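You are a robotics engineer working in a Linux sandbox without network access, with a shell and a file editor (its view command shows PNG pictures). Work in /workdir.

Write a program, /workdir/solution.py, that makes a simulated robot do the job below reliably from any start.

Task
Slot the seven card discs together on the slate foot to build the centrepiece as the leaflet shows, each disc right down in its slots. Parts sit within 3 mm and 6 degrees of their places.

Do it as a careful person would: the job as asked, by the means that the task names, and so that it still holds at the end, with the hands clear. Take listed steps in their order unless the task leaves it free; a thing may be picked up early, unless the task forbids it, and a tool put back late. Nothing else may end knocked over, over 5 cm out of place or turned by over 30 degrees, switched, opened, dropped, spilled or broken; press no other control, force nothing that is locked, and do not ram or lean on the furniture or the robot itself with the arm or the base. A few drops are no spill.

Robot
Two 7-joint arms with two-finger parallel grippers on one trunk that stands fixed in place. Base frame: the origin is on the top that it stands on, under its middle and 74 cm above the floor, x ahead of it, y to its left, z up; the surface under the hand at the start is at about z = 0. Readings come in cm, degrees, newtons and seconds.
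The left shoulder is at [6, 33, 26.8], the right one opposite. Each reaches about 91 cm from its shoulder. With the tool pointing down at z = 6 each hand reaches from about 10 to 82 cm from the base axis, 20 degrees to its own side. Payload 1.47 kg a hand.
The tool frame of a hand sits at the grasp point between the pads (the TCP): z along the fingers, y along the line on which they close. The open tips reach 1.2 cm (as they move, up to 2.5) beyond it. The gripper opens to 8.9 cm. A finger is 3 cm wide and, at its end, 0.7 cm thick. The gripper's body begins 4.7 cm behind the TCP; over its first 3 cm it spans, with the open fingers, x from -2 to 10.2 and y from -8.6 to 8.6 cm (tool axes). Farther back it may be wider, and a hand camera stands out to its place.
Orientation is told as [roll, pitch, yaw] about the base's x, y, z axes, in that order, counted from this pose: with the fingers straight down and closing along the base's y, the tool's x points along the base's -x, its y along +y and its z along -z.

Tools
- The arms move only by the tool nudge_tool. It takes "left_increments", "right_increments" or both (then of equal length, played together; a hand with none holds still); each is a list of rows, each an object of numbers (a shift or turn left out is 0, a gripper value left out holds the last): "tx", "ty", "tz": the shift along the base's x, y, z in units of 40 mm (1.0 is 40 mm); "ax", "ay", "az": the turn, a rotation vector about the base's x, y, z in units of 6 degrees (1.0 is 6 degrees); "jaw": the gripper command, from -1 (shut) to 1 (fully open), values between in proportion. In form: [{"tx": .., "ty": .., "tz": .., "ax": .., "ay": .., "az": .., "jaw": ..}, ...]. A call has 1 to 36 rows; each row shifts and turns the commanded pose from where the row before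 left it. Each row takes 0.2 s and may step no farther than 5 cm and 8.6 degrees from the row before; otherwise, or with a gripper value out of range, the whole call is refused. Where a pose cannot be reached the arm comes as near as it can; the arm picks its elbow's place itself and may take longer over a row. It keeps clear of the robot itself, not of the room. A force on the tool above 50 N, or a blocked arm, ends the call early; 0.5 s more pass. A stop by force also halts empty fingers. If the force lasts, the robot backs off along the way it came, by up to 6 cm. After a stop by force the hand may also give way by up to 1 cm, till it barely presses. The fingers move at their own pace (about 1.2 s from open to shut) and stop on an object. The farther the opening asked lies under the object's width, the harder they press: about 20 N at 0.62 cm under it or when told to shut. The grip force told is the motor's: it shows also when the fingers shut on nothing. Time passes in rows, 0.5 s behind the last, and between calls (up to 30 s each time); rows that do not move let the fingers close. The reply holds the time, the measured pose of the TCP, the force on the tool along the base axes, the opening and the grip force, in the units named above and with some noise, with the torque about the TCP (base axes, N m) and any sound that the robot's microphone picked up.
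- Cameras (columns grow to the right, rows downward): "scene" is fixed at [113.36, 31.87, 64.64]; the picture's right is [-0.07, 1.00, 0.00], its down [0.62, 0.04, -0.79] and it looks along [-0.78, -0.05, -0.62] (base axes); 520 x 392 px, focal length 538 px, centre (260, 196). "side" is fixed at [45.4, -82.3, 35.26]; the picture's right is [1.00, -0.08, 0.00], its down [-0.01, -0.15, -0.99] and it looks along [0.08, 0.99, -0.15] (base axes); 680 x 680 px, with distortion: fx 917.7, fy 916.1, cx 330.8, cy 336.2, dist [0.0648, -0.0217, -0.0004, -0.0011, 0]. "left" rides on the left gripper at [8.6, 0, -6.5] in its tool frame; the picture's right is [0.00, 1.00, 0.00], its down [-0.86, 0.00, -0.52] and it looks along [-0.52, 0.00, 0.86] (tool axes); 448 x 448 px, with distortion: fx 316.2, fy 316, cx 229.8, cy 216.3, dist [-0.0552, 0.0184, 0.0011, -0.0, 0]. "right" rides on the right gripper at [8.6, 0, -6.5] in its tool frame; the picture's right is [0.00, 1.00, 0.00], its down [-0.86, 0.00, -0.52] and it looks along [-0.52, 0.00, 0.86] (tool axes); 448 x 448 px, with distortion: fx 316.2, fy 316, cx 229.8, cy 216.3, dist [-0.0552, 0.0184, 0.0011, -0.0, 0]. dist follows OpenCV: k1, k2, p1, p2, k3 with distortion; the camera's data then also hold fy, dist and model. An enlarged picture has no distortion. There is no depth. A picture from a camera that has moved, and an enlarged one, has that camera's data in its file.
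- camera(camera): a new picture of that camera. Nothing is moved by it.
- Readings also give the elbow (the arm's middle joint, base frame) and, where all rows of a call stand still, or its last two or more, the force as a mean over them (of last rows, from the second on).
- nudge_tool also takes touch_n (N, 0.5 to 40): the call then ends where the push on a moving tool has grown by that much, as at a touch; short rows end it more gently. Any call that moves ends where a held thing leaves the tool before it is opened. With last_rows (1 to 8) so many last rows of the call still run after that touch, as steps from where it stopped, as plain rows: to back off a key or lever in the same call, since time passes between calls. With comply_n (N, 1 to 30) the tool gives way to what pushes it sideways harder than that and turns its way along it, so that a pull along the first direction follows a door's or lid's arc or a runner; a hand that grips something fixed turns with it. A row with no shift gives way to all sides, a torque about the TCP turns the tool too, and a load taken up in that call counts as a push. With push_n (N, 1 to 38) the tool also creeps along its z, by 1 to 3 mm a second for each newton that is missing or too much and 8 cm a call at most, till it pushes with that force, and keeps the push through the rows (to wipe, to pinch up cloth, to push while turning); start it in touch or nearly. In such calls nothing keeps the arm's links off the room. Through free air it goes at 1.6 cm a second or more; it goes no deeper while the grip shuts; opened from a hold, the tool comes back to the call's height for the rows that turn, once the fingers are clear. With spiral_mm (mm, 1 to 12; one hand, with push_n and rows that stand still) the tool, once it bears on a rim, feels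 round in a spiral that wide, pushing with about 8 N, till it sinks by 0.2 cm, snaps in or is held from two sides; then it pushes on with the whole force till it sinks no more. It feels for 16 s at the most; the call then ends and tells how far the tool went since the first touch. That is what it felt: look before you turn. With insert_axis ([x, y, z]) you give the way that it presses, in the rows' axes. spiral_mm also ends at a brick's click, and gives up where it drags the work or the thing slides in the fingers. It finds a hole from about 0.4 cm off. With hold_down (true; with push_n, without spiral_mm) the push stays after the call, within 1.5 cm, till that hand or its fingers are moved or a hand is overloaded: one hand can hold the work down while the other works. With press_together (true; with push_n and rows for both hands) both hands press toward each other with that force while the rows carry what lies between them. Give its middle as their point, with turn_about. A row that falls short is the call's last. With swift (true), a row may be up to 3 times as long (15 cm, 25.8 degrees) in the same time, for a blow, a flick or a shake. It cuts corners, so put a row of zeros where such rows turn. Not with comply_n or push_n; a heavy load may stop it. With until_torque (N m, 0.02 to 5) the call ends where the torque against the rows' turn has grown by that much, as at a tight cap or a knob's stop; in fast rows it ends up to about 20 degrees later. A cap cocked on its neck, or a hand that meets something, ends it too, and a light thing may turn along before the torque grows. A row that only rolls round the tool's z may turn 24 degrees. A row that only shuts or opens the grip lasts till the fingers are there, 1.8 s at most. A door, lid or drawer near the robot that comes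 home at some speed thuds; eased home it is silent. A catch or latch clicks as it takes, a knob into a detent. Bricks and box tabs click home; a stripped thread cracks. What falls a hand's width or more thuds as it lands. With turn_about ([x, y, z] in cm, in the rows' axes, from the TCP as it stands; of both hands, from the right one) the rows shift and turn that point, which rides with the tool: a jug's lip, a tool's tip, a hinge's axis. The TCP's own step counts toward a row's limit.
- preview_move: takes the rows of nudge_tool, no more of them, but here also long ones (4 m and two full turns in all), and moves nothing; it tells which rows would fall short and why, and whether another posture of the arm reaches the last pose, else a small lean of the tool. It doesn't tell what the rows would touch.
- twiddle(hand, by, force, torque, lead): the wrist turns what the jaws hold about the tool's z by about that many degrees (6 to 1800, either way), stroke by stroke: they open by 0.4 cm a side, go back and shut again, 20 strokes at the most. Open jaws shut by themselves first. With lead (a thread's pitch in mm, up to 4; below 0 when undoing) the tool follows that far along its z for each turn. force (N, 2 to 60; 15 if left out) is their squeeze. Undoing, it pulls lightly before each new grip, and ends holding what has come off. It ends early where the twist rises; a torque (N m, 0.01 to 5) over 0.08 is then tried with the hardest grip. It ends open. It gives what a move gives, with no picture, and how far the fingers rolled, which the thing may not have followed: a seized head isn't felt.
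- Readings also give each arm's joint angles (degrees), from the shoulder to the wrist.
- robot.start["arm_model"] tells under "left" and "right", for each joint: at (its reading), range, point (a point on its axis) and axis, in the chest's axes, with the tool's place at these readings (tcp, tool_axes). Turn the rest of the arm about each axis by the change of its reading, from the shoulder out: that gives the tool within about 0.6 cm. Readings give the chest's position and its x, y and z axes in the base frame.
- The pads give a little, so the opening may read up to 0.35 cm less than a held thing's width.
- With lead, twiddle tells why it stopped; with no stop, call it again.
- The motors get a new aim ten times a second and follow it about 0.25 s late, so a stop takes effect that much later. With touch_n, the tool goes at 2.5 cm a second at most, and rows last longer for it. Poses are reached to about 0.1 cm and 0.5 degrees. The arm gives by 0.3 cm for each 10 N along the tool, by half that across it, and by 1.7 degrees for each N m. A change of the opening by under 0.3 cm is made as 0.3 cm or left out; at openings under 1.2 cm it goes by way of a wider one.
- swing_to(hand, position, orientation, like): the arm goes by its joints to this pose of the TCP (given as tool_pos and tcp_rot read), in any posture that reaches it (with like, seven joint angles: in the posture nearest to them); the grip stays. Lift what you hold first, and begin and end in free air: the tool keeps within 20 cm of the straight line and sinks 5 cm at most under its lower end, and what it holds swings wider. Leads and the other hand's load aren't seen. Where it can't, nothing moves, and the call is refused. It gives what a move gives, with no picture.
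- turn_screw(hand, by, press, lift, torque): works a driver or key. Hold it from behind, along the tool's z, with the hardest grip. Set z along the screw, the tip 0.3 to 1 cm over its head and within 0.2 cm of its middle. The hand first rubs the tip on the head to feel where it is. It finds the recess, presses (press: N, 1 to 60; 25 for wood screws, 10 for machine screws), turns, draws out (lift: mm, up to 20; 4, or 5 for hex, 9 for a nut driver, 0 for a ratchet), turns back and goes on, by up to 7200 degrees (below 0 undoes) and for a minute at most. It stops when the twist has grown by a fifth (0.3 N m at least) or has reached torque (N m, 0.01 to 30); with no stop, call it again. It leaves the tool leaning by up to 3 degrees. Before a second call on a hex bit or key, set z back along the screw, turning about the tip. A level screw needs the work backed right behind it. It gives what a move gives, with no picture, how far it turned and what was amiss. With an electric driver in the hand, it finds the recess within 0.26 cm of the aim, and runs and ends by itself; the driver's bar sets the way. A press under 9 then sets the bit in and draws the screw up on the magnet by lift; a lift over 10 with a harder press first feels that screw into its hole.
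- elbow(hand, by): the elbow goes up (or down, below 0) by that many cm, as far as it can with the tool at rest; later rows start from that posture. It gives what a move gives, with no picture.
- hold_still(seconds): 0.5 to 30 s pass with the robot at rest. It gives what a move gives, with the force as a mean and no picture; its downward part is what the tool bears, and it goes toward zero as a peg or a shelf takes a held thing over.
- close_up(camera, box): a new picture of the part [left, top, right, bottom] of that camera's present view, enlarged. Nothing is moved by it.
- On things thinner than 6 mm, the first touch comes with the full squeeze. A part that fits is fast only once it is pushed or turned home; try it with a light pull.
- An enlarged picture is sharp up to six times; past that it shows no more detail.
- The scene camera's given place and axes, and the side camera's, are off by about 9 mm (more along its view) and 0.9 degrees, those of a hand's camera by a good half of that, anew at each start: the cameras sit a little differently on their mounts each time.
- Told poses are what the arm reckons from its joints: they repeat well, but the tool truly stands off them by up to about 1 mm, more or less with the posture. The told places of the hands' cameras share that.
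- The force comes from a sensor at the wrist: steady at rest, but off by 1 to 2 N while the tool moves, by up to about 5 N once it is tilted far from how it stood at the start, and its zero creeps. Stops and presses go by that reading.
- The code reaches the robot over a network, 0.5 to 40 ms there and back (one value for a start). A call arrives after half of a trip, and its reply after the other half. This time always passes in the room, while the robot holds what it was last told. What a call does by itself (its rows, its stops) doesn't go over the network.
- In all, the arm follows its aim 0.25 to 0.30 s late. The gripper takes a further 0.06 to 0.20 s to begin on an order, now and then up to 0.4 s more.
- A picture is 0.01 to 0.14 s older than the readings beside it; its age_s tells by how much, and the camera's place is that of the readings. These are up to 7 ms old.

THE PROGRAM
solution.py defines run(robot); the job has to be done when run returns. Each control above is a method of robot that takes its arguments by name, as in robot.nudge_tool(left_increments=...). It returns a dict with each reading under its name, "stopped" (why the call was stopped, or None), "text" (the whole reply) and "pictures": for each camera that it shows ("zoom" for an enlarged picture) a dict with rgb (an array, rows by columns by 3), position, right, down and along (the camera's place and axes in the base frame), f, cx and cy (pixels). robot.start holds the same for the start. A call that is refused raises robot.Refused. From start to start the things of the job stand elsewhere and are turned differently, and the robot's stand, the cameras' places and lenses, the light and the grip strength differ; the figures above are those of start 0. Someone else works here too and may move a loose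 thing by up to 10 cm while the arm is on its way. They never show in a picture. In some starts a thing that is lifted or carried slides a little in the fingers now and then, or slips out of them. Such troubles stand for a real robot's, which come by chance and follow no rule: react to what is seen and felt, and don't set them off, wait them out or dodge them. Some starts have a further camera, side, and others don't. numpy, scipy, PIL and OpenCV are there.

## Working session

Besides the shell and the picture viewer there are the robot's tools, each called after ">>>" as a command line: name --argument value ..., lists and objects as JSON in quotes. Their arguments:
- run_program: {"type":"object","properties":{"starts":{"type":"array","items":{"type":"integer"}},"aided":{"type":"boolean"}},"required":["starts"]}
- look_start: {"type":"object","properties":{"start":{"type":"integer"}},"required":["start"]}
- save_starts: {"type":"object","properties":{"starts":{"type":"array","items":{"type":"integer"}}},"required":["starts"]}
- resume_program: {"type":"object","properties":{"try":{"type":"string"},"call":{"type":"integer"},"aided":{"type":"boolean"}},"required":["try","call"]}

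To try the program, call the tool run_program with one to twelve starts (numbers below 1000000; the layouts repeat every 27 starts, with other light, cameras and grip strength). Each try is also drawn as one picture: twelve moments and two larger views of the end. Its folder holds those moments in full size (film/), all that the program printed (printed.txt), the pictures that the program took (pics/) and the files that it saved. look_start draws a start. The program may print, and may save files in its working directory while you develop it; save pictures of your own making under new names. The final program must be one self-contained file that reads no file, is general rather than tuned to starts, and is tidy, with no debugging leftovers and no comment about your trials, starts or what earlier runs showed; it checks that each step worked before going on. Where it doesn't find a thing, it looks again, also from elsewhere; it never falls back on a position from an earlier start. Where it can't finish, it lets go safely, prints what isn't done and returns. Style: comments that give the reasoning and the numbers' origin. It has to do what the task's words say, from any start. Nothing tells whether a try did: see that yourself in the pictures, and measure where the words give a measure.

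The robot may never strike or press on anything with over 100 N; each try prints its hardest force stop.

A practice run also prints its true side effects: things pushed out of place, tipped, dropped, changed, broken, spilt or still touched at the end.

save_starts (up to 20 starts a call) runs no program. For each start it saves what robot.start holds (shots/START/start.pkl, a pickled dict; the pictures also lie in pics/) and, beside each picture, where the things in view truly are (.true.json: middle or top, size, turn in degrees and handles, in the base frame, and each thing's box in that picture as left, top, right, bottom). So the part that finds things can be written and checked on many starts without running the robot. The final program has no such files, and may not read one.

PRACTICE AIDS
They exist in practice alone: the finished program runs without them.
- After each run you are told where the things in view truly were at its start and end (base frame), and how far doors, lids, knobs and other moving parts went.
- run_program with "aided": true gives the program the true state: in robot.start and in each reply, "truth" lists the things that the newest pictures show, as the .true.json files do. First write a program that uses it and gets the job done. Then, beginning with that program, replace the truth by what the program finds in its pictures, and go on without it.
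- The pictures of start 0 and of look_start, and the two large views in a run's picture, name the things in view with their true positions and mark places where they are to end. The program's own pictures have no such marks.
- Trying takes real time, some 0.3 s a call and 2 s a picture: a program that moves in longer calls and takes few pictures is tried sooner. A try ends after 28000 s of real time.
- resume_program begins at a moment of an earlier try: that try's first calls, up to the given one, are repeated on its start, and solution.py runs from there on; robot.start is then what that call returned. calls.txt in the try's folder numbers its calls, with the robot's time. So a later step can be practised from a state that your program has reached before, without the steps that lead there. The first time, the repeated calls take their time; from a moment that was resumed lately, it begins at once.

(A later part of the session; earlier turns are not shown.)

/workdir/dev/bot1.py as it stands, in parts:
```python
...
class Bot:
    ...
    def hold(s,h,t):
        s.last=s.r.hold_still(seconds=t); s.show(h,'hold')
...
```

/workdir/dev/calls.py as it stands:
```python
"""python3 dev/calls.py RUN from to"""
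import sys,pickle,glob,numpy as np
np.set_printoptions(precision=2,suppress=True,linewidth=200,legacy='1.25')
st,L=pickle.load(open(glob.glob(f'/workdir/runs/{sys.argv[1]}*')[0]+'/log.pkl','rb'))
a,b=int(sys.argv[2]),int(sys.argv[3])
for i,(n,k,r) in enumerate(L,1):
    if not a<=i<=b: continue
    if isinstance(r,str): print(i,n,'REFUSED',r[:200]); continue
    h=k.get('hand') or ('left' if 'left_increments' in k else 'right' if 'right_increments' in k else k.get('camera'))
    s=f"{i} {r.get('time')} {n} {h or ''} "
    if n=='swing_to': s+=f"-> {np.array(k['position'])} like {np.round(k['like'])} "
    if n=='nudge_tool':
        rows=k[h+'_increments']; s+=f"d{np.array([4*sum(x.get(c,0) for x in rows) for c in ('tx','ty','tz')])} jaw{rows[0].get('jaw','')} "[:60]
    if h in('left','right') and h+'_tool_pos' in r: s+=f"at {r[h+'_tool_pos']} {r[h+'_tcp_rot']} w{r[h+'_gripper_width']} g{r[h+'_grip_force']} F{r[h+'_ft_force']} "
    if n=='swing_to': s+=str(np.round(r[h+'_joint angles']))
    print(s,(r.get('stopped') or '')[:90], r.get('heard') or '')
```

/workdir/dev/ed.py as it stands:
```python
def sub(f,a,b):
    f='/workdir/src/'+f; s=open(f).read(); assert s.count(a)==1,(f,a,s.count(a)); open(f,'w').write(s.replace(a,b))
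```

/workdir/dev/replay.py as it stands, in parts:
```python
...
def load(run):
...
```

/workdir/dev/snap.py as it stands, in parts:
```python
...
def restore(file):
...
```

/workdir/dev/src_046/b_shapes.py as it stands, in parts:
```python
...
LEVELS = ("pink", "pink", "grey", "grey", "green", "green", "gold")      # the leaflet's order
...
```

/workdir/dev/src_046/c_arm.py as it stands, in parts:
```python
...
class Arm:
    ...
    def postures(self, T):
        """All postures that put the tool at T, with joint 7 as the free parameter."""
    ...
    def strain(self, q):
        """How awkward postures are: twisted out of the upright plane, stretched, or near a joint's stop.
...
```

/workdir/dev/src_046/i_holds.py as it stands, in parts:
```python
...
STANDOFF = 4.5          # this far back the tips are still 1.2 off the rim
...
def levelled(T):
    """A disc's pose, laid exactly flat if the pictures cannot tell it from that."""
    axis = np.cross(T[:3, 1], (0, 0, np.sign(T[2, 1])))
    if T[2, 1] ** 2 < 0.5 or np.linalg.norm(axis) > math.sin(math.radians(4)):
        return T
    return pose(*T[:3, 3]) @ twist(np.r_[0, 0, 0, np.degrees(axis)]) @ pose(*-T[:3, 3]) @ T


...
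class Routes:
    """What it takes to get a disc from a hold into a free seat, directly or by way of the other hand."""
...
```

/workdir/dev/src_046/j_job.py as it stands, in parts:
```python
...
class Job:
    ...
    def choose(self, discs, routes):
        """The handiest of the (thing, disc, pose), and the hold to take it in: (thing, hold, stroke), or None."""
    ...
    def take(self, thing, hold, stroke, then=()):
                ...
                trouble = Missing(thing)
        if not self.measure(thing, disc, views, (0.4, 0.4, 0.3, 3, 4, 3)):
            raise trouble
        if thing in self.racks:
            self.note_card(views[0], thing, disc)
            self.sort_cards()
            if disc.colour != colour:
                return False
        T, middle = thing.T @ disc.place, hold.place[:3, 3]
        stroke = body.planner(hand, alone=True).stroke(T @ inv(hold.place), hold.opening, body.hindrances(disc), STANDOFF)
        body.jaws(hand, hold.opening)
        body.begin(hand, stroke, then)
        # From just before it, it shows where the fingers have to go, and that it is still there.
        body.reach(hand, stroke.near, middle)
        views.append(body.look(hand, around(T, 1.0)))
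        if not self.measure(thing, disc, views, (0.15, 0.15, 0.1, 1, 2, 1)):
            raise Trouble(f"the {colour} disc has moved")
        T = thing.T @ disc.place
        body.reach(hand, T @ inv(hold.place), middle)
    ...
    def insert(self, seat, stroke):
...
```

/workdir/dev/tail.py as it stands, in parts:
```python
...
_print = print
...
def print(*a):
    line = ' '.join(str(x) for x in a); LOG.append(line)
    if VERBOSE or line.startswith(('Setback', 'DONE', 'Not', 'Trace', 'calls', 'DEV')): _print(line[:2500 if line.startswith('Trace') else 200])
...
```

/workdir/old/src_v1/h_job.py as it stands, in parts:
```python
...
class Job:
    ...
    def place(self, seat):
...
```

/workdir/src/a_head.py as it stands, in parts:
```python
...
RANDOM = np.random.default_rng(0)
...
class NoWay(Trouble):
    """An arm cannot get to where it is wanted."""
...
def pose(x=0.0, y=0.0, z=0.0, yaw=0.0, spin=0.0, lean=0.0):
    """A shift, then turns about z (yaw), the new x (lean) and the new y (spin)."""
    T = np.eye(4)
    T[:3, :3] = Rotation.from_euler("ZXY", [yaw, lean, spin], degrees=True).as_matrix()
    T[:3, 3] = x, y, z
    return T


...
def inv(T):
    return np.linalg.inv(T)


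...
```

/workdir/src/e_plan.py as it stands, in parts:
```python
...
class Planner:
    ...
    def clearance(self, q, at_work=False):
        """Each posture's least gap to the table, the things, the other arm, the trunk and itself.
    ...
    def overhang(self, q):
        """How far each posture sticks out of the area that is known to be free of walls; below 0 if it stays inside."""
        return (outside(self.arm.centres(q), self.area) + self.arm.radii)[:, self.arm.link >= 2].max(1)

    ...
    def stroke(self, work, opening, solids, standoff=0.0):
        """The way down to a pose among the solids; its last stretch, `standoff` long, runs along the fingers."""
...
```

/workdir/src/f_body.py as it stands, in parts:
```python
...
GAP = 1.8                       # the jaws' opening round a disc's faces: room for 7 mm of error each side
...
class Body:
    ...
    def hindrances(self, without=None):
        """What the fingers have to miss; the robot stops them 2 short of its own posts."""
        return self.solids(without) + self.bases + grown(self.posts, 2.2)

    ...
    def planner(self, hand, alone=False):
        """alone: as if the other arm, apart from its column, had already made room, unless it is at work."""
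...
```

>>> resume_program --try "046_start106" --call 141 --aided true

```text
start 106: the program ran to its end; ended at 236 s after 26 calls; force stops 0; side effects: none; picture: runs/054_start106/film.png
truly, at the start (base frame, cm): slate foot middle [19.6, -11.4, 2.8], turned -71.0 degrees; slotted disc middle [17.3, 13.0, 4.2], turned -95.0 degrees; slotted disc middle [27.9, -24.7, 4.2], turned -64.0 degrees; slotted disc middle [22.7, 12.5, 4.2], turned -95.0 degrees; slotted disc middle [18.0, -29.5, 4.2], turned -64.0 degrees; slotted disc middle [11.8, 13.5, 4.2], turned -95.0 degrees; slotted disc middle [23.0, -27.1, 4.2], turned -64.0 degrees; slotted disc middle [28.2, 12.1, 4.2], turned -95.0 degrees; leaflet middle [53.1, -3.9, 13.3], turned -89.0 degrees; disc rack middle [23.0, -27.2, 0.8], turned -64.0 degrees; disc rack middle [20.0, 12.7, 0.8], turned -95.0 degrees
truly, at the end (base frame, cm): slate foot middle [19.6, -11.4, 2.8], turned -71.0 degrees; slotted disc middle [19.0, -9.5, 5.6], turned -161.0 degrees; slotted disc middle [20.3, -13.3, 5.6], turned 20.0 degrees; slotted disc middle [21.5, -10.7, 9.2], turned -70.0 degrees; slotted disc middle [18.0, -29.5, 4.2], turned -64.0 degrees; slotted disc middle [11.8, 13.5, 4.2], turned -95.0 degrees; slotted disc middle [23.0, -27.1, 4.2], turned -64.0 degrees; slotted disc middle [28.2, 12.1, 4.2], turned -95.0 degrees; disc rack middle [23.0, -27.2, 0.8], turned -64.0 degrees; disc rack middle [20.0, 12.7, 0.8], turned -95.0 degrees; leaflet middle [53.1, -3.9, 13.3], turned -89.0 degrees
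DONE 236.3
calls 26 cpu 4
```

```bash
cd /workdir; python3 dev/calls.py 054 1 14 | cut -c1-220; cat runs/054_start106/full.txt | cut -c1-200
```

```text
1 201.7 swing_to left -> [49.25 20.99 46.82] like [ 44. -26.  -5. 121. 121. -38. 107.] at [49.23, 20.98, 46.81] [-55.7, -43.9, 58.4] w0.23 g23.5 F[0.0, 0.5, -1.4] [ 44. -26.  -4. 122. 120. -37. 108.]  
2 swing_to REFUSED it found no way there; nothing moved
3 swing_to REFUSED it found no way there; nothing moved
4 swing_to REFUSED it found no way there; nothing moved
5 208.5 nudge_tool left d[ -1.51 -29.19  15.27] jaw at [47.67, -8.27, 62.12] [80.7, -69.8, -137.8] w0.23 g23.1 F[-0.1, 1.4, -2.0]   
6 212.8 swing_to left -> [ 21.65 -11.46  18.96] like [ 71.  14.  -1. 104.   0.  77.  -0.] at [21.65, -11.43, 19.02] [0.1, -14.9, 109.4] w0.23 g24.0 F[-0.2, -0.2, -0.2] [ 68.  14.   2. 104.  -0.  77.   0.]  
7 213.8 hold_still    
8 None close_up left   
9 215.8 swing_to right -> [37.59 -5.05 41.48] like [ 31.  15.   8.  66.   7. 123.  22.] at [37.55, -5.01, 41.43] [0.2, -24.6, -160.5] w1.76 g0.0 F[-0.1, 0.0, -0.2] [ 30.  14.   9.  67.   7. 122.  22.]  
10 216.8 hold_still    
11 None close_up right   
12 219.6 nudge_tool left d[ 0.04  0.04 -4.21] jaw at [21.71, -11.42, 14.73] [-0.2, -15.4, 110.1] w0.23 g23.1 F[-0.2, -0.2, -0.5]   
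13 220.7 hold_still    
14 None close_up left   
   REFUSED swing_to it found no way there; nothing moved
   REFUSED swing_to it found no way there; nothing moved
   REFUSED swing_to it found no way there; nothing moved
   crept [ 44. -26.  -4. 122. 120. -37. 108.] [57. -6. -3. 96. 63. 33. 56.] [ 3. -0. -2.  0. -1. -1.  1.]
[0] in fingers [0.   0.04 2.7 ] [-180.  165.    0.] support [0.99] 86 
[1] locate foot [ 19.54 -11.47   0.12] [109.8   0.    0. ] support [0.87] 665 
[2] locate foot [ 20.18 -11.32  -0.02] [109.6   0.    0. ] support [0.83] 965 
   in plane [-0.02  0.04  2.56] [0.86 0.86 0.09 0.09]
   in plane slots [-0.02  0.04  2.56] [-180.   164.5    0. ] [0.   0.01 0.37 0.38 0.86 0.86 0.39 0.42 0.2  0.16 0.07]
   aimed [-0.02  0.04  2.56] -164.5
[3] in fingers [-0.02  0.05  2.56] [180.  164.5   0. ] support [0.97] 86 
[4] locate foot [ 19.54 -11.45   0.1 ] [109.7   0.    0. ] support [0.87] 519 
[5] locate foot [ 20.06 -10.97  -0.03] [109.3   0.    0. ] support [0.84] 678 
   in plane [-0.02  0.05  2.54] [0.81 0.81 0.37 0.24]
   in plane slots [-0.02  0.05  2.54] [-180.   164.8    0. ] [0.02 0.01 0.16 0.22 0.27 0.72 0.27 0.27 0.22 0.07 0.09]
   aimed [-0.02  0.05  2.54] -164.8
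   lowered True [-0.03  0.01  0.1 ] [-0.1, -0.4, 0.7]
   swing off 24 [ 81.  -1.  -4. 117.  -0.  64. -84.] [-14.   0.  14.  -0.   0.   0.   0.]
[6] locate foot [ 19.5  -11.43   0.05] [109.5   0.    0. ] support [0.87] 829 
CHECK grey [ 0.   -0.04  0.06] [-0.37 -0.06  0.11] 0.88 0.77
DONE 236.3
All seven discs are down in their slots.
calls 26 cpu 4
```

```bash
cd /workdir; python3 - <<'EOF'
import pickle,numpy as np
st,L=pickle.load(open('/workdir/runs/054_start106/log.pkl','rb'))
for h in ('left','right'): print(st[h+'_joint angles'], st[h+'_tool_pos'], st[h+'_tcp_rot'])
for n,k,r in L[:6]:
    if n=='swing_to': print(np.round(k['like']), np.round(k['position']), np.round(k['orientation']))
EOF
python3 dev/calls.py 047_start106 118 150 | cut -c1-200
```

```text
[42.1, 12.3, 7.4, 127.0, 154.4, -67.9, 145.5] [29.53, 22.26, 16.28] [3.9, -32.5, 79.1]
[2.8, -5.1, -2.6, 90.3, -0.4, 94.8, 0.4] [49.73, -33.01, 42.34] [0.1, 0.0, 179.9]
[ 44. -26.  -5. 121. 121. -38. 107.] [49. 21. 47.] [-56. -44.  58.]
[ 58.  -9.   5. 127.  80.  23. -34.] [ 30. -19.  35.] [ 56.  27. 165.]
[ 53. -19.  -2. 113.  77.  14.  69.] [42. -9. 60.] [  78.  -57. -145.]
[57. -6. -3. 96. 63. 33. 56.] [ 37. -20.  61.] [  73.  -33. -165.]
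[ 71.  14.  -1. 104.   0.  77.  -0.] [ 22. -11.  19.] [  0. -15. 110.]
118 None close_up left   
119 164.3 swing_to left -> [30.91  6.57 25.34] like [ 46. -22.   0. 134.   0.  68.  12.] at [30.88, 6.6, 25.41] [0.3, 0.0, 145.0] w1.8 g0.0 F[0.3, 0.1, -0.1] [ 45. -22.   2. 134.   1.  68.  11.]  
120 165.3 hold_still    
121 None close_up left   
122 166.5 nudge_tool left d[0 0 0] jaw-0.5955056179775281 at [30.88, 6.6, 25.36] [0.1, 0.0, 145.0] w1.8 g0.0 F[0.0, -0.2, -0.6]   
123 168.3 swing_to left -> [ 21.88 -18.07  19.75] like [ 72.  14.   1. 105.  -0.  61.   2.] at [21.82, -18.11, 19.78] [-0.2, -0.2, 109.6] w1.8 g0.0 F[-0.2, -0.1, -0.2] [ 70.  14.   3. 104.  -1.  62.  
124 169.3 hold_still    
125 None close_up left   
126 170.8 swing_to left -> [ 20.5  -14.25  19.61] like [ 71.   6.   2. 115.  -0.  59.   2.] at [20.51, -14.3, 19.64] [-0.1, 0.1, 109.7] w1.8 g0.1 F[-0.4, 0.0, -0.3] [ 69.   6.   4. 115.  -1.  59.   3.
127 171.8 hold_still    
128 None close_up left   
129 175.9 swing_to left -> [43.85 11.11 42.45] like [30. -5.  0. 90.  0. 95.  0.] at [43.87, 11.18, 42.43] [0.1, 0.1, 149.8] w1.8 g0.1 F[-0.3, 0.4, -0.3] [31. -5. -1. 90.  0. 95. -0.]  
130 178.3 swing_to right -> [25.14 -2.54 41.24] like [-20. -41.  47. 105.  30. 104.  52.] at [25.16, -2.54, 41.18] [0.1, 0.0, 155.1] w1.76 g0.1 F[0.1, 0.0, 0.3] [-20. -41.  47. 105.  29. 104.  52.]  
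131 180.0 swing_to right -> [ 19.51 -11.49  21.24] like [-25. -90.  49. 150.  53. 110.  24.] at [19.54, -11.51, 21.2] [-0.1, 0.1, 154.9] w1.76 g0.0 F[-0.1, -0.1, 0.2] [-22. -88.  49. 150.  52. 106.  2
132 181.0 hold_still    
133 None close_up right   
134 183.3 swing_to right -> [ 21.59 -19.22  31.24] like [-32. -77.  32. 141.  33. 110. -26.] at [21.63, -19.24, 31.23] [0.1, -0.1, -164.9] w1.76 g0.0 F[-0.1, 0.0, -0.1] [-28. -75.  31. 141.  32. 108. 
135 184.3 hold_still    
136 None close_up right   
137 186.7 swing_to right -> [ 19.51 -11.49  20.24] like [-26. -93.  50. 151.  56. 111. -82.] at [19.51, -11.54, 20.24] [0.1, 0.1, -99.7] w1.76 g0.2 F[0.0, -0.2, 0.2] [-22. -89.  51. 151.  54. 106. -80
138 187.7 hold_still    
139 None close_up right   
140 189.3 swing_to right -> [ 17.52 -11.67  31.24] like [-25. -80.  37. 136.  41. 115. -92.] at [17.53, -11.65, 31.23] [0.2, 0.1, -84.9] w1.76 g0.1 F[-0.1, -0.1, 0.0] [-20. -77.  37. 137.  39. 112. -8
141 190.3 hold_still    
142 None close_up right   
143 192.2 swing_to right -> [22.6  -5.96 40.16] like [-27. -56.  42. 111.  36. 112. -95.] at [22.61, -5.93, 40.17] [-0.4, -1.1, -70.0] w1.76 g0.1 F[-0.1, 0.0, 0.1] [-23. -53.  42. 111.  34. 110. -92.]
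144 193.8 swing_to right -> [ 19.51 -11.49  21.24] like [ -26.  -91.   49.  149.   54.  110. -136.] at [19.53, -11.54, 21.16] [-0.1, -0.2, -44.9] w1.76 g0.1 F[-0.2, -0.2, 0.1] [ -26.  -92.   49.  150.
145 194.9 hold_still    
146 None close_up right   
147 197.1 swing_to left -> [37.45  2.34 41.93] like [ 75.  -5. -30.  90.   0.  95.   0.] at [37.41, 2.32, 41.93] [2.7, -0.7, 135.0] w1.8 g0.1 F[0.1, 0.3, -0.3] [ 70.  -5. -26.  90.   1.  95.  -0.]  
148 199.2 swing_to right -> [21.99 -8.77 41.3 ] like [ -27.  -57.   38.  112.   33.  114. -123.] at [22.01, -8.77, 41.34] [-0.9, -0.7, -45.6] w1.76 g0.1 F[0.0, 0.0, -0.1] [ -25.  -56.   38.  112.   33
149 200.3 swing_to right -> [21.16 -6.08 50.03] like [ -15.  -38.   38.   91.   26.  118. -107.] at [21.12, -6.06, 50.07] [0.4, -0.2, -43.1] w1.76 g0.1 F[-0.3, 0.0, 0.3] [ -15.  -38.   38.   91.   26.
150 202.9 swing_to right -> [11.83  2.49 60.26] like [ 81.  12.  -1.  31.   0. 138. -64.] at [11.84, 2.49, 60.23] [0.0, -0.1, -35.1] w1.76 g0.1 F[-0.1, -0.4, 0.2] [ 76.  11.   7.  31.  -2. 137. -63.] 
```

```bash
cd /workdir; sed -n 112,142p runs/046_start106/calls.txt | cut -c1-260; ls runs/046_start106/pics | sed -n 1,200p | tr '\n' ' '; cat src/i_holds.py
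```

```text
112 155.4 s close_up
113 157.1 s nudge_tool
114 159.2 s nudge_tool
115 160.4 s nudge_tool
116 161.9 s nudge_tool
117 164.5 s swing_to
118 165.8 s swing_to
119 167.3 s swing_to
120 168.4 s hold_still
121 168.4 s close_up
122 171.9 s swing_to
123 172.9 s hold_still
124 173.0 s close_up
125 174.1 s nudge_tool
126 175.9 s swing_to
127 178.0 s swing_to
128 179.9 s swing_to
129 181.9 s swing_to
130 185.2 s nudge_tool
131 186.4 s nudge_tool
132 187.5 s nudge_tool
133 188.6 s hold_still
134 188.6 s close_up
135 191.2 s nudge_tool
136 192.4 s nudge_tool
137 193.9 s hold_still
138 195.3 s nudge_tool
139 196.6 s nudge_tool
140 197.8 s nudge_tool
141 199.1 s swing_to
142 201.8 s swing_to
000_left.json 000_left.png 000_right.json 000_right.png 000_scene.json 000_scene.png 000_side.json 000_side.png 006_scene.json 006_scene.png 007_left.json 007_left.png 008_right.json 008_right.png 015_left.json 015_left.png 016_zoom.json 016_zoom.png 023_right.json 023_right.png 024_zoom.json 024_zoom.png 032_right.json 032_right.png 033_zoom.json 033_zoom.png 039_zoom.json 039_zoom.png 042_zoom.json 042_zoom.png 046_zoom.json 046_zoom.png 051_zoom.json 051_zoom.png 054_zoom.json 054_zoom.png 059_zoom.json 059_zoom.png 067_zoom.json 067_zoom.png 077_zoom.json 077_zoom.png 080_zoom.json 080_zoom.png 084_zoom.json 084_zoom.png 087_zoom.json 087_zoom.png 102_zoom.json 102_zoom.png 105_zoom.json 105_zoom.png 115_zoom.json 115_zoom.png 124_zoom.json 124_zoom.png 1275_zoom.json 1275_zoom.png 1281_zoom.json 1281_zoom.png 1284_zoom.json 1284_zoom.png 1287_zoom.json 1287_zoom.png 128_zoom.json 128_zoom.png 1290_zoom.json 1290_zoom.png 1293_zoom.json 1293_zoom.png 1305_zoom.json 1305_zoom.png 1310_zoom.json 1310_zoom.png 1315_zoom.json 1315_zoom.png 131_zoom.json 131_zoom.png 1320_zoom.json 1320_zoom.png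 1324_zoom.json 1324_zoom.png 1328_zoom.json 1328_zoom.png 1332_zoom.json 1332_zoom.png 1338_zoom.json 1338_zoom.png 1348_zoom.json 1348_zoom.png 134_zoom.json 134_zoom.png 1352_zoom.json 1352_zoom.png 1355_zoom.json 1355_zoom.png 1358_zoom.json 1358_zoom.png 1370_zoom.json 1370_zoom.png 1373_zoom.json 1373_zoom.png 1379_zoom.json 1379_zoom.png 1389_zoom.json 1389_zoom.png 1392_zoom.json 1392_zoom.png 1395_zoom.json 1395_zoom.png 1398_zoom.json 1398_zoom.png 1410_zoom.json 1410_zoom.png 1416_zoom.json 1416_zoom.png 1427_zoom.json 1427_zoom.png 1441_zoom.json 1441_zoom.png 1446_zoom.json 1446_zoom.png 1449_zoom.json 1449_zoom.png 1452_zoom.json 1452_zoom.png 145_zoom.json 145_zoom.png 1467_zoom.json 1467_zoom.png 1472_zoom.json 1472_zoom.png 1478_zoom.json 1478_zoom.png 148_zoom.json 148_zoom.png 1490_zoom.json 1490_zoom.png 1494_zoom.json 1494_zoom.png 1497_zoom.json 1497_zoom.png 1500_zoom.json 1500_zoom.png 1512_zoom.json 1512_zoom.png 160_zoom.json 160_zoom.png 

# ---------------------------------------------------------------- ways to hold a disc

REACH = 2.7             # from the TCP to a held disc's middle: the tips, 2.4 on, then stay above the discs below
DEPTH = 0.8             # how far the tips go past a disc's plane to take it by its rim, unless they touch first
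STANDOFF = 4.5          # this far back the tips are still 1.2 off the rim
HANDOVER = 50           # what passing a disc to the other hand costs, against awkward postures
SPINS = [pose(spin=spin) @ pose(yaw=flip) for spin in range(0, 360, 15) for flip in (0, 180)]
# Shallower holds leave room for things nearby, or for the other hand.
BY_FACES = [(0, pose(z=REACH)), (6, pose(z=REACH + 0.8)), (12, pose(z=REACH + 1.6))]
# Leaning by about 40 degrees, a disc that is held by its rim shows only its edge to the hand's camera.
BY_RIM = [(10 + abs(lean) / 3 + 20 * (lean > 20) + 10 * (DEPTH - depth),
           pose(z=tip_reach(2 * RADIUS) - depth, spin=lean) @ pose(lean=90))
          for depth, lean in itertools.product((DEPTH, 0.45), range(-45, 46, 15))]
SHIFTS = (3, 6, 10)     # the longest gets a disc from the middle of a rack's board right off it
OVERLAP = 1.4           # a disc is leant this far over an edge: the fingers, 1.5 each side of its middle, then miss the edge


def with_disc(hold):
    """Spheres that cover a hand and the rim of the disc that it holds."""
    return np.vstack([hand_balls(hold.width), np.insert(carry(hold.place, ring(RADIUS - 0.1, 66)), 3, 0.17, axis=1)])


def tilt(tool):
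    """How far the fingers are from pointing straight down."""
    return math.degrees(math.acos(np.clip(-tool[2, 2], -1, 1)))


def levelled(T):
    """A disc's pose, laid exactly flat if the pictures cannot tell it from that."""
    axis = np.cross(T[:3, 1], (0, 0, np.sign(T[2, 1])))
    if T[2, 1] ** 2 < 0.5 or np.linalg.norm(axis) > math.sin(math.radians(4)):
        return T
    return pose(*T[:3, 3]) @ twist(np.r_[0, 0, 0, np.degrees(axis)]) @ pose(*-T[:3, 3]) @ T


def grips(T, solids):
    """The (penalty, place) of all holds on the disc at T that come from above and close on nothing else."""
    # The spins count from the disc's level diameter, often the only one whose two ends are both free.
    level = pose(spin=-math.degrees(math.atan2(T[2, 0], T[2, 2])))
    for kind, shut in ((BY_FACES, hand_balls(THICK)), (BY_RIM, hand_balls(2 * RADIUS))):
        for (penalty, place), spin in itertools.product(kind, SPINS):
            tool = T @ inv(place @ spin @ level)
            if tilt(tool) < 62 and room([tool], shut, solids) > 0.05:
                yield penalty + tilt(tool) / 3, place @ spin @ level


def proppings(T, ledges):
    """Ways to lean the disc that lies flat at T on a ledge: (penalty, the tool's poses from the pinch on)."""
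    reach = tip_reach(2 * RADIUS)
    for ledge, flip in itertools.product(ledges, (0, 180)):
        slope = math.degrees(math.asin(ledge[2, 3] / (2 * RADIUS - OVERLAP)))
        end = pose(z=0.3) @ ledge @ pose(spin=slope) @ pose(RADIUS - OVERLAP, 0, reach, flip) @ DOWN
        before = pose(*(OVERLAP + 0.5) * ledge[:3, 0]) @ end
        # The way is just above the table, or else over the discs in the racks.
        for turned, rise in itertools.product((0, -30, 30, -60, 60, -90, 90), (0, RACK_DISC_Z + RADIUS + 1)):
            start = viewpoint((*T[:2, 3], 0), angles(ledge)[0] + flip + turned, reach + 0.3)
            path = [start, pose(z=rise) @ start, pose(z=rise) @ before, before, end] if rise else [start, before, end]
            yield math.dist(start[:3, 3], before[:3, 3]) + abs(turned) / 5 + 5 * rise, path


def shiftings(T, solids, cramp):
    """Some ways to shift the disc at T with shut fingertips: (penalty, whether they press, the tool at first, its way).

    They either press on its face and drag it, or else come down beside it and shove its rim.
    """
    normal, tips = T[:3, 1] * np.sign(T[2, 1]), np.array([ball for ball in hand_balls(0) if ball[3] < 0.5])
    outline = np.insert(ring(RADIUS - 0.2, 36), 3, 0.0, axis=1)
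    for bearing, length in itertools.product(range(0, 360, 15), SHIFTS):
        (ahead, aside), steps = pose(yaw=bearing)[:3, :2].T, np.arange(0.5, length, 0.5)
        squeeze = max(-room([pose(*step * ahead[:2], 0.3) @ T for step in steps], outline, solids), 0)
        cramps = np.array([cramp(T[:2, 3] + step * ahead[:2]) for step in steps])
        # It must not be worse off than now.  What stands in its way may be pushed along, so such a way has to be short.
        if cramps[-1] > max(cramps[0], 25) or (squeeze > 0.1 and length > SHIFTS[0]):
            continue
        for _ in range(400):
            lean, presses = max(RANDOM.uniform(-15, 70), 0), bool(normal[2] > 0.6 and RANDOM.random() < 0.5)
            tool = twist([0, 0, 0, *lean * unit(RANDOM.normal(size=2)), 0]) @ viewpoint((0, 0, 0), RANDOM.uniform(0, 360), 0)
            down = normal if presses else np.array([0.0, 0.0, 1.0])
            ends = carry(tool, tips[:, :3]) - tips[:, 3:] * down
            tip = ends[ends @ down < np.min(ends @ down) + 0.1].mean(0)
            spot = T[:3, :3] @ RANDOM.choice(ring(RADIUS - presses, 24))
            # Off its middle line the disc turns aside; and pressing fingers slip over it by a third of the way or more.
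            gone = (min(0.7 * length, RADIUS - spot @ ahead) if presses else length) * (1 - abs(spot @ aside) / RADIUS)
            penalty = np.interp(gone, steps, cramps) + 4 * (SHIFTS[-1] - gone) + 200 * squeeze + lean / 3
            if presses:
                yield penalty, True, pose(*T[:3, 3] + spot - tip + (0, 0, 1)) @ tool, length * ahead
            elif spot @ ahead < 0.5:
                yield penalty, False, pose(*T[:3, 3] + spot - tip - 2.5 * ahead - (0, 0, 0.6)) @ tool, (length + 1) * ahead


class Routes:
    """What it takes to get a disc from a hold into a free seat, directly or by way of the other hand."""

    def __init__(self, body, tower):
        self.body, self.tower = body, tower
        self.planners = {hand: body.planner(hand, alone=True) for hand in HANDS}
        self.seatings, self.offerings, self.costs = {}, {}, {}

    def seating(self, hold):
        """The best (cost, stroke, seat, turn of the disc into itself) that needs no other hand."""
        found = [(np.inf, None, None, None)]
        for seat, same in itertools.product(self.tower.free_seats(), symmetries(hold.disc.colour)):
            work = self.tower.T @ seat @ inv(hold.place @ same)
            # Leaning by more, the fingers would come down on the discs below.
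            if tilt(work) < 36 and not hold.by_rim:
                stroke = self.planners[hold.hand].stroke(work, GAP, self.body.hindrances())
                found.append((stroke.cost + tilt(work) / 3, stroke, seat, same))
        return min(found, key=lambda entry: entry[0])

    def direct(self, hand, disc, spin):
        """The cost of seating from a hold by the faces, reckoned once for each 15 degrees of spin."""
        key = hand, round(spin / 15) * 15 % 360
        if key not in self.seatings:
            self.seatings[key] = self.seating(Hold(hand, disc, pose(z=REACH, spin=key[1])))[0]
        return self.seatings[key]

    def offers(self, hold):
        """The (penalty, hold) with which the other hand can take the disc over, the two hands keeping apart."""
        middle, normal = hold.place[:3, 3], hold.place[:3, 1] * (1 if hold.place[1:3, 1].sum() > 0 else -1)
        key = *np.rint(middle * 5), *np.rint(normal * 20)
        if key not in self.offerings:
            plane = pose(*middle)
            plane[:3, :3] = Rotation.align_vectors([normal], [(0, 1, 0)])[0].as_matrix()
            giver, taker = hand_balls(hold.opening), hand_balls(GAP)
            # The robot wants 2 between its palms; the fingers need only miss each other.
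            margins = np.where(np.add.outer(giver[:, 3], taker[:, 3]) > 2.5, 2.0, 0.2) + np.add.outer(giver[:, 3], taker[:, 3])
            self.offerings[key] = []
            for spin in SPINS:
                for penalty, place in BY_FACES:
                    tool = plane @ inv(place @ spin)
                    if np.all(cdist(giver[:, :3], carry(tool, taker[:, :3])) > margins):
                        self.offerings[key].append((penalty, inv(tool)))
                        break
        return [(penalty, Hold(other(hold.hand), hold.disc, to_taker @ hold.place))
                for penalty, to_taker in self.offerings[key]]

    def cost(self, hold, handovers=2):
        key = hold.hand, handovers, *np.rint(hold.place[:3, 1:] * (10, 10, 2)).ravel()
        if key not in self.costs:
            cost = np.inf if hold.by_rim else self.direct(hold.hand, hold.disc, hold.spin())
            self.costs[key] = min(cost, self.indirect(hold, handovers)) if handovers and cost > HANDOVER else cost
        return self.costs[key]

    def indirect(self, hold, handovers=2):
        """The cost of the best route that begins with a handover."""
        return HANDOVER + min((more + self.cost(then, handovers - 1) for more, then in self.offers(hold)), default=np.inf)

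    def passes_on(self, hold):
        return self.cost(hold) < self.cost(hold, 0)

    def meeting(self, load):
        """Where a disc can best change hands: the taker's hold, and each arm's postures there and drawn back."""
        offers = [(penalty + self.cost(hold, 1), hold) for penalty, hold in self.offers(load)]
        least = min((value for value, _ in offers), default=np.inf)
        if least == np.inf:
            raise NoWay("neither hand can seat the disc")
        offers = [offer for offer in offers if offer[0] < least + 20]
        hands, arms = (load.hand, other(load.hand)), self.body.arms
        # Between the things and the columns there is surely table to fall on.
        anchors = [thing.T[:2, 3] for thing in self.body.known() if isinstance(thing, (Tower, Rack))]
        anchors += [arm.shoulder[:2] for arm in arms.values()]
        across = unit(arms[hands[1]].shoulder - arms[hands[0]].shoulder)
        rough = []
        for R in Rotation.from_quat(RANDOM.normal(size=(5000, 4))).as_matrix():
            value, hold = offers[RANDOM.integers(len(offers))]
            T = pose(*RANDOM.dirichlet(np.full(len(anchors), 0.7)) @ anchors, RANDOM.uniform(16, 36))
            T[:3, :3] = R
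            tools = [T @ inv(each.place) for each in (load, hold)]
            if max(map(tilt, tools)) < 95 and (tools[0] - tools[1])[:3, 2] @ across > 0.5 and abs(T[1, 3]) < 20:
                value += T[2, 3] / 4
                for hand, tool in zip(hands, tools):
                    value += arms[hand].strain(arms[hand].postures(tool)).min(initial=np.inf) if value < np.inf else 0
                cramped = room(tools, np.array([*PALM_BALLS, LOAD_BALL]), self.planners[load.hand].solids) < 3
                rough.append((value + 1000 * cramped, hold, tools))
        found = [(np.inf, None, None)]
        for value, hold, tools in sorted(rough, key=lambda entry: entry[0])[:60]:
            postures = []
            for hand, tool in zip(hands, tools):
                cost, there = self.planners[hand].posture(tool)
                more, back = self.planners[hand].posture(tool @ pose(z=-12), there) if cost < np.inf else (np.inf, None)
                value, postures = value + cost + more, postures + [(there, back)]
            if value < np.inf:
                a, b = (arms[hand] for hand in hands)
                gaps = cdist(a.centres(postures[0][0])[0], b.centres(postures[1][0])[0]) - np.add.outer(a.radii, b.radii)
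                gap = gaps[np.minimum.outer(a.link, b.link) < 7].min()
                found.append((value + max(6 - gap, 0) ** 2 if gap > 2.5 else np.inf, hold, postures))
        value, hold, postures = min(found, key=lambda entry: entry[0])
        print("   meeting", round(value, 1), len(offers), round(least, 1), len(rough), sum(f[0] < np.inf for f in found))  #D
        if value == np.inf:
            raise NoWay("the hands find no place to pass the disc on")
        return hold, postures
```

>>> resume_program --try "046_start106" --call 140 --aided true

```text
start 106: the program ran to its end; ended at 242 s after 34 calls; force stops 0; side effects: none; picture: runs/055_start106/film.png
truly, at the start (base frame, cm): slate foot middle [19.6, -11.4, 2.8], turned -71.0 degrees; slotted disc middle [17.3, 13.0, 4.2], turned -95.0 degrees; slotted disc middle [27.9, -24.7, 4.2], turned -64.0 degrees; slotted disc middle [22.7, 12.5, 4.2], turned -95.0 degrees; slotted disc middle [18.0, -29.5, 4.2], turned -64.0 degrees; slotted disc middle [11.8, 13.5, 4.2], turned -95.0 degrees; slotted disc middle [23.0, -27.1, 4.2], turned -64.0 degrees; slotted disc middle [28.2, 12.1, 4.2], turned -95.0 degrees; leaflet middle [53.1, -3.9, 13.3], turned -89.0 degrees; disc rack middle [23.0, -27.2, 0.8], turned -64.0 degrees; disc rack middle [20.0, 12.7, 0.8], turned -95.0 degrees
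truly, at the end (base frame, cm): slate foot middle [19.6, -11.4, 2.8], turned -71.0 degrees; slotted disc middle [19.0, -9.5, 5.6], turned -160.0 degrees; slotted disc middle [20.3, -13.3, 5.6], turned 20.0 degrees; slotted disc middle [17.8, -12.1, 9.2], turned -70.0 degrees; slotted disc middle [18.0, -29.5, 4.2], turned -64.0 degrees; slotted disc middle [11.8, 13.5, 4.2], turned -95.0 degrees; slotted disc middle [23.0, -27.1, 4.2], turned -64.0 degrees; slotted disc middle [28.2, 12.1, 4.2], turned -95.0 degrees; disc rack middle [23.0, -27.2, 0.8], turned -64.0 degrees; disc rack middle [20.0, 12.7, 0.8], turned -95.0 degrees; leaflet middle [53.1, -3.9, 13.3], turned -89.0 degrees
Setback: no clear way for the arm
DEV at call 1 197.8
DONE 241.5
calls 34 cpu 5
```

```bash
cd /workdir; python3 - <<'EOF'
import pickle,numpy as np
st,L=pickle.load(open('/workdir/runs/055_start106/log.pkl','rb'))
for h in ('left','right'): print(st[h+'_joint angles'], st[h+'_tool_pos'], st[h+'_tcp_rot'])
EOF
python3 dev/calls.py 055 1 10 | cut -c1-220; head -20 runs/055_start106/full.txt
```

```text
[47.7, 4.9, 13.3, 127.0, 169.8, -59.1, 152.0] [22.59, 11.93, 15.92] [-0.5, -13.0, 85.0]
[2.8, -5.0, -2.6, 90.2, -0.4, 94.8, 0.4] [49.74, -33.01, 42.34] [0.1, 0.0, 179.9]
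1 swing_to REFUSED it found no way there; nothing moved
2 202.6 swing_to left -> [ 29.28 -23.38  56.71] like [ 72.  -6.   6. 103.  96.  -8.  54.] at [29.34, -23.43, 56.63] [76.2, -58.0, -147.8] w0.23 g23.5 F[0.1, 0.8, -2.1] [ 66.  -6.  11. 103.  94.  -7.  57.]  
3 swing_to REFUSED it found no way there; nothing moved
4 swing_to REFUSED it found no way there; nothing moved
5 swing_to REFUSED it found no way there; nothing moved
6 209.4 nudge_tool left d[-5.57 -6.46 -7.86] jaw at [23.76, -29.85, 48.85] [64.0, -13.5, -172.4] w0.23 g23.7 F[-0.9, 1.2, -1.3]   
7 211.7 swing_to left -> [ 21.88 -18.07  19.75] like [ 74.  14.  -2. 105.   0.  61.   2.] at [21.82, -18.05, 19.76] [-0.2, 0.1, 109.4] w0.23 g23.8 F[-0.3, 0.0, -0.5] [ 71.  14.   2. 105.  -1.  61.   3.]  
8 212.8 hold_still    
9 None close_up left   
10 214.2 swing_to left -> [ 20.52 -14.27  19.63] like [ 71.   6.   2. 115.  -0.  59.   2.] at [20.51, -14.26, 19.65] [-0.1, 0.1, 109.5] w0.23 g23.0 F[-0.3, 0.1, -0.1] [ 70.   6.   3. 115.  -1.  59.   3.]  
   REFUSED swing_to it found no way there; nothing moved
Setback: no clear way for the arm
DEV at call 1 197.8
   REFUSED swing_to it found no way there; nothing moved
   REFUSED swing_to it found no way there; nothing moved
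   REFUSED swing_to it found no way there; nothing moved
   crept [ 66.  -6.  11. 103.  94.  -7.  57.] [ 67.   6.   4. 105.  10.  40.  46.] [-4. -0.  4.  0.  0. -0. -0.]
[0] locate foot [ 19.53 -11.44   0.03] [109.4   0.    0. ] support [0.87] 164 
CHECK pink [-0.02  0.04  0.1 ] [ 0.35 -0.1   0.43] 0.83 0.72
[1] locate foot [ 19.54 -11.46   0.14] [109.7   0.    0. ] support [0.88] 542 
CHECK pink [-0.01  0.   -0.01] [ 0.22 -0.01 -0.21] 0.88 0.81
[2] in fingers [-0.    0.05  2.7 ] [-180.  165.    0.] support [0.97] 86 
[3] locate foot [ 19.55 -11.44   0.13] [109.7   0.    0. ] support [0.89] 666 
[4] locate foot [ 20.28 -11.65  -0.05] [110.   0.   0.] support [0.85] 744 
   in plane [-0.06  0.05  2.68] [0.67 0.67 0.51 0.23]
   in plane slots [-0.05  0.05  2.67] [-180.   164.5    0. ] [0.   0.22 0.24 0.3  0.64 0.69 0.76 0.27 0.08 0.11 0.1 ]
   aimed [-0.05  0.05  2.67] -164.5
[5] in fingers [-0.05  0.    2.67] [-180.   164.5    0. ] support [0.95] 85 
[6] locate foot [ 19.56 -11.45   0.1 ] [109.7   0.    0. ] support [0.9] 517 
[7] locate foot [ 20.19 -11.28   0.04] [109.7   0.    0. ] support [0.83] 956 
```

```bash
cd /workdir; cat dev/snap.py; grep -n "choose\|Setback" runs/047_start106/full.txt | head -20; ls snaps | grep 106
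```

```text
"""restore(file) -> Job in that state, with the present source"""
import glob,sys,os
for f in sorted(glob.glob('/workdir/src/*.py'))+['/workdir/dev/tail.py']: exec(compile(open(f).read(),f,'exec'))
class Still:
    class Refused(Exception): pass
def restore(file):
    s=pickle.load(open(file,'rb')); d=glob.glob(f"/workdir/runs/{s['run']}*")[0]
    st,_=pickle.load(open(d+'/log.pkl','rb'))
    for c,p in st['pictures'].items(): p['rgb']=cv2.imread(f'{d}/pics/000_{c}.png')[:,:,::-1]
    r=Still(); r.start=st; job=Job(r); b=job.body; b.readings.update(s['readings']); b.table=s['table']; b.camera_errors=s['errors']; job.lost=[]
    for h in HANDS: b.arms[h].cover(GAP)
    for kind,name,T,discs in s['things']:
        if kind=='Stray':
            t=Stray(Part(DISC[discs[0][0]],None,discs[0][0]),T[:3,3] if T is not None else None,T); t.parts[0].place=discs[0][1]; b.things.append(t); continue
        t=next(t for t in b.things if t.name==name); t.T=T
        for x in t.discs(): t.remove(x)
        t.parts+=[Part(DISC[c],p,c) for c,p in discs]
    return job
22:choose 18.5 rack for 3 left  tilt 0 route 3.4
50:choose 43.4 rack for 4 left  tilt 30 route 27.1
71:choose 28.7 rack for 4 left  tilt 15 route 12.7
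75:Setback: the left hand cannot work there
82:choose 39.8 rack for 4 right  tilt 0 route 24.4
111:choose 72.3 rack for 3 right  tilt 30 route 30.8
133:choose 6.6 rack for 3 left  tilt 0 route 3.5
154:choose 28.4 rack for 4 right  tilt 0 route 24.1
175:choose 21.3 rack for 4 right  tilt 0 route 18.0
032_start10_0106.pkl
047_start106_0027.pkl
047_start106_0083.pkl
047_start106_0118.pkl
047_start106_0128.pkl
047_start106_0192.pkl
047_start106_0233.pkl
047_start106_0268.pkl
047_start106_0313.pkl
```

```bash
cd /workdir; cat > dev/t_replan.py <<'EOF'
exec(open('/workdir/dev/snap.py').read())
VERBOSE=True
job=restore('/workdir/snaps/047_start106_0118.pkl'); b=job.body
colour=LEVELS[len(job.tower.discs())]
discs=[(t,d,levelled(t.T@d.place)) for t in job.racks for d in t.discs() if d.colour==colour]
routes=Routes(b,job.tower); thing,hold,stroke=job.choose(discs,routes)
_print(stroke.cost,stroke.at_work,stroke.at_far)
pl=routes.planners[hold.hand]; arm=b.arms[hold.hand]
for k in range(12):
    W=pose(*RANDOM.normal(0,0.1,3))@stroke.work@pose(spin=RANDOM.normal(0,1.5))
    s=pl.stroke(W,GAP,b.hindrances(hold.disc),STANDOFF)
    _print(round(s.cost,1),s.at_work,s.at_far)
    if s.cost>60:
        q=arm.postures(W); c=arm.strain(q); o=np.argsort(c)[:3]
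        _print('   ',len(q),c[o],q[o],pl.clearance(q[o],True),pl.overhang(q[o]))
_print(arm.low,arm.high)
EOF
python3 dev/t_replan.py
```

```text
choose 28.7 rack for 4 left  tilt 15 route 12.7
10.932305439275076 [ 58.53 -11.88  -0.71 157.75 -12.56  46.88 -27.5 ] [ 60.86 -24.67  -0.51 147.    -9.2   70.35 -30.5 ]
11.0 [ 56.94 -12.09   0.89 157.82 -12.    46.81 -28.  ] [ 59.72 -24.84   0.48 147.03  -8.73  70.29 -31.  ]
13.3 [ 56.41 -13.26   0.99 158.85 -11.22  45.79 -29.  ] [ 60.   -26.27  -0.29 147.99  -8.44  69.65 -31.5 ]
10.6 [ 57.98 -11.67   0.08 157.69 -12.27  46.68 -27.5 ] [ 60.55 -24.51  -0.05 146.99  -8.95  70.16 -30.5 ]
9.7 [ 58.69 -11.06  -0.02 157.2  -12.84  47.68 -26.5 ] [ 60.15 -23.72   0.98 146.51  -9.03  70.88 -30.  ]
13.3 [ 56.43 -13.08   0.96 158.88 -11.17  45.46 -29.  ] [ 60.02 -26.21  -0.33 148.09  -8.39  69.36 -31.5 ]
12.2 [ 57.93 -12.38  -0.44 158.4  -12.29  46.22 -28.  ] [ 60.28 -25.4   -0.3  147.68  -8.91  69.9  -31.  ]
9.1 [ 56.86 -10.69   1.42 156.74 -12.78  47.91 -27.  ] [ 60.59 -23.2    0.2  146.03  -9.57  71.08 -30.  ]
10.6 [ 57.22 -11.56   0.83 157.66 -12.33  46.9  -27.5 ] [ 60.29 -24.38   0.2  146.97  -9.06  70.36 -30.5 ]
11.8 [ 57.97 -12.41  -0.37 158.23 -12.19  46.42 -28.  ] [ 60.22 -25.32  -0.18 147.46  -8.83  70.03 -31.  ]
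inf [ 56.43 -13.67   0.68 159.38 -10.85  44.93 -29.5 ] [ 159.87   71.97 -118.    144.51   44.4    91.66  -84.5 ]
    837 [1.24 1.32 1.33] [[ 56.43 -13.67   0.68 159.38 -10.85  44.93 -29.5 ]
 [ 58.31 -13.66  -1.3  159.36 -11.5   45.01 -29.  ]
 [ 54.55 -13.69   2.66 159.4  -10.19  44.85 -30.  ]] [11.26 11.26 11.26] [-3.61 -3.41 -3.82]
13.5 [ 57.75 -13.36  -0.31 158.91 -11.76  46.11 -28.5 ] [ 61.02 -26.33  -1.11 148.02  -8.9   69.96 -31.  ]
inf [ 56.79 -14.14  -0.12 159.72 -10.7   44.44 -30.  ] [-18.4  -69.07  61.21 145.12  43.02  89.39 -83.  ]
    836 [1.23 1.3  1.38] [[ 56.79 -14.14  -0.12 159.72 -10.7   44.44 -30.  ]
 [ 54.99 -14.16   1.78 159.74 -10.05  44.36 -30.5 ]
 [ 53.2  -14.19   3.67 159.76  -9.39  44.29 -31.  ]] [11.37 11.37 11.37] [-3.38 -3.58 -3.78]
[-175. -116. -175.   -3. -175.  -95. -175.] [175. 118. 175. 181. 175. 178. 175.]
```

```bash
cd /workdir; python3 - <<'EOF'
import sys; sys.path.insert(0,'dev')
from ed import sub
sub('j_job.py','''        T, middle = thing.T @ disc.place, hold.place[:3, 3]
        stroke = body.planner(hand, alone=True).stroke(T @ inv(hold.place), hold.opening, body.hindrances(disc), STANDOFF)
''','''        T, middle, planned = thing.T @ disc.place, hold.place[:3, 3], stroke.cost
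        stroke = body.planner(hand, alone=True).stroke(T @ inv(hold.place), hold.opening, body.hindrances(disc), STANDOFF)
        # A few millimetres can rule the planned posture out and leave only a contorted one; another hold is better then.
        if stroke.cost > planned + 30:
            raise NoWay(f"the {hand} hand cannot take the {colour} disc as planned")
''')
EOF
sh dev/mk.sh rack,tower
```

```text
(no output)
```

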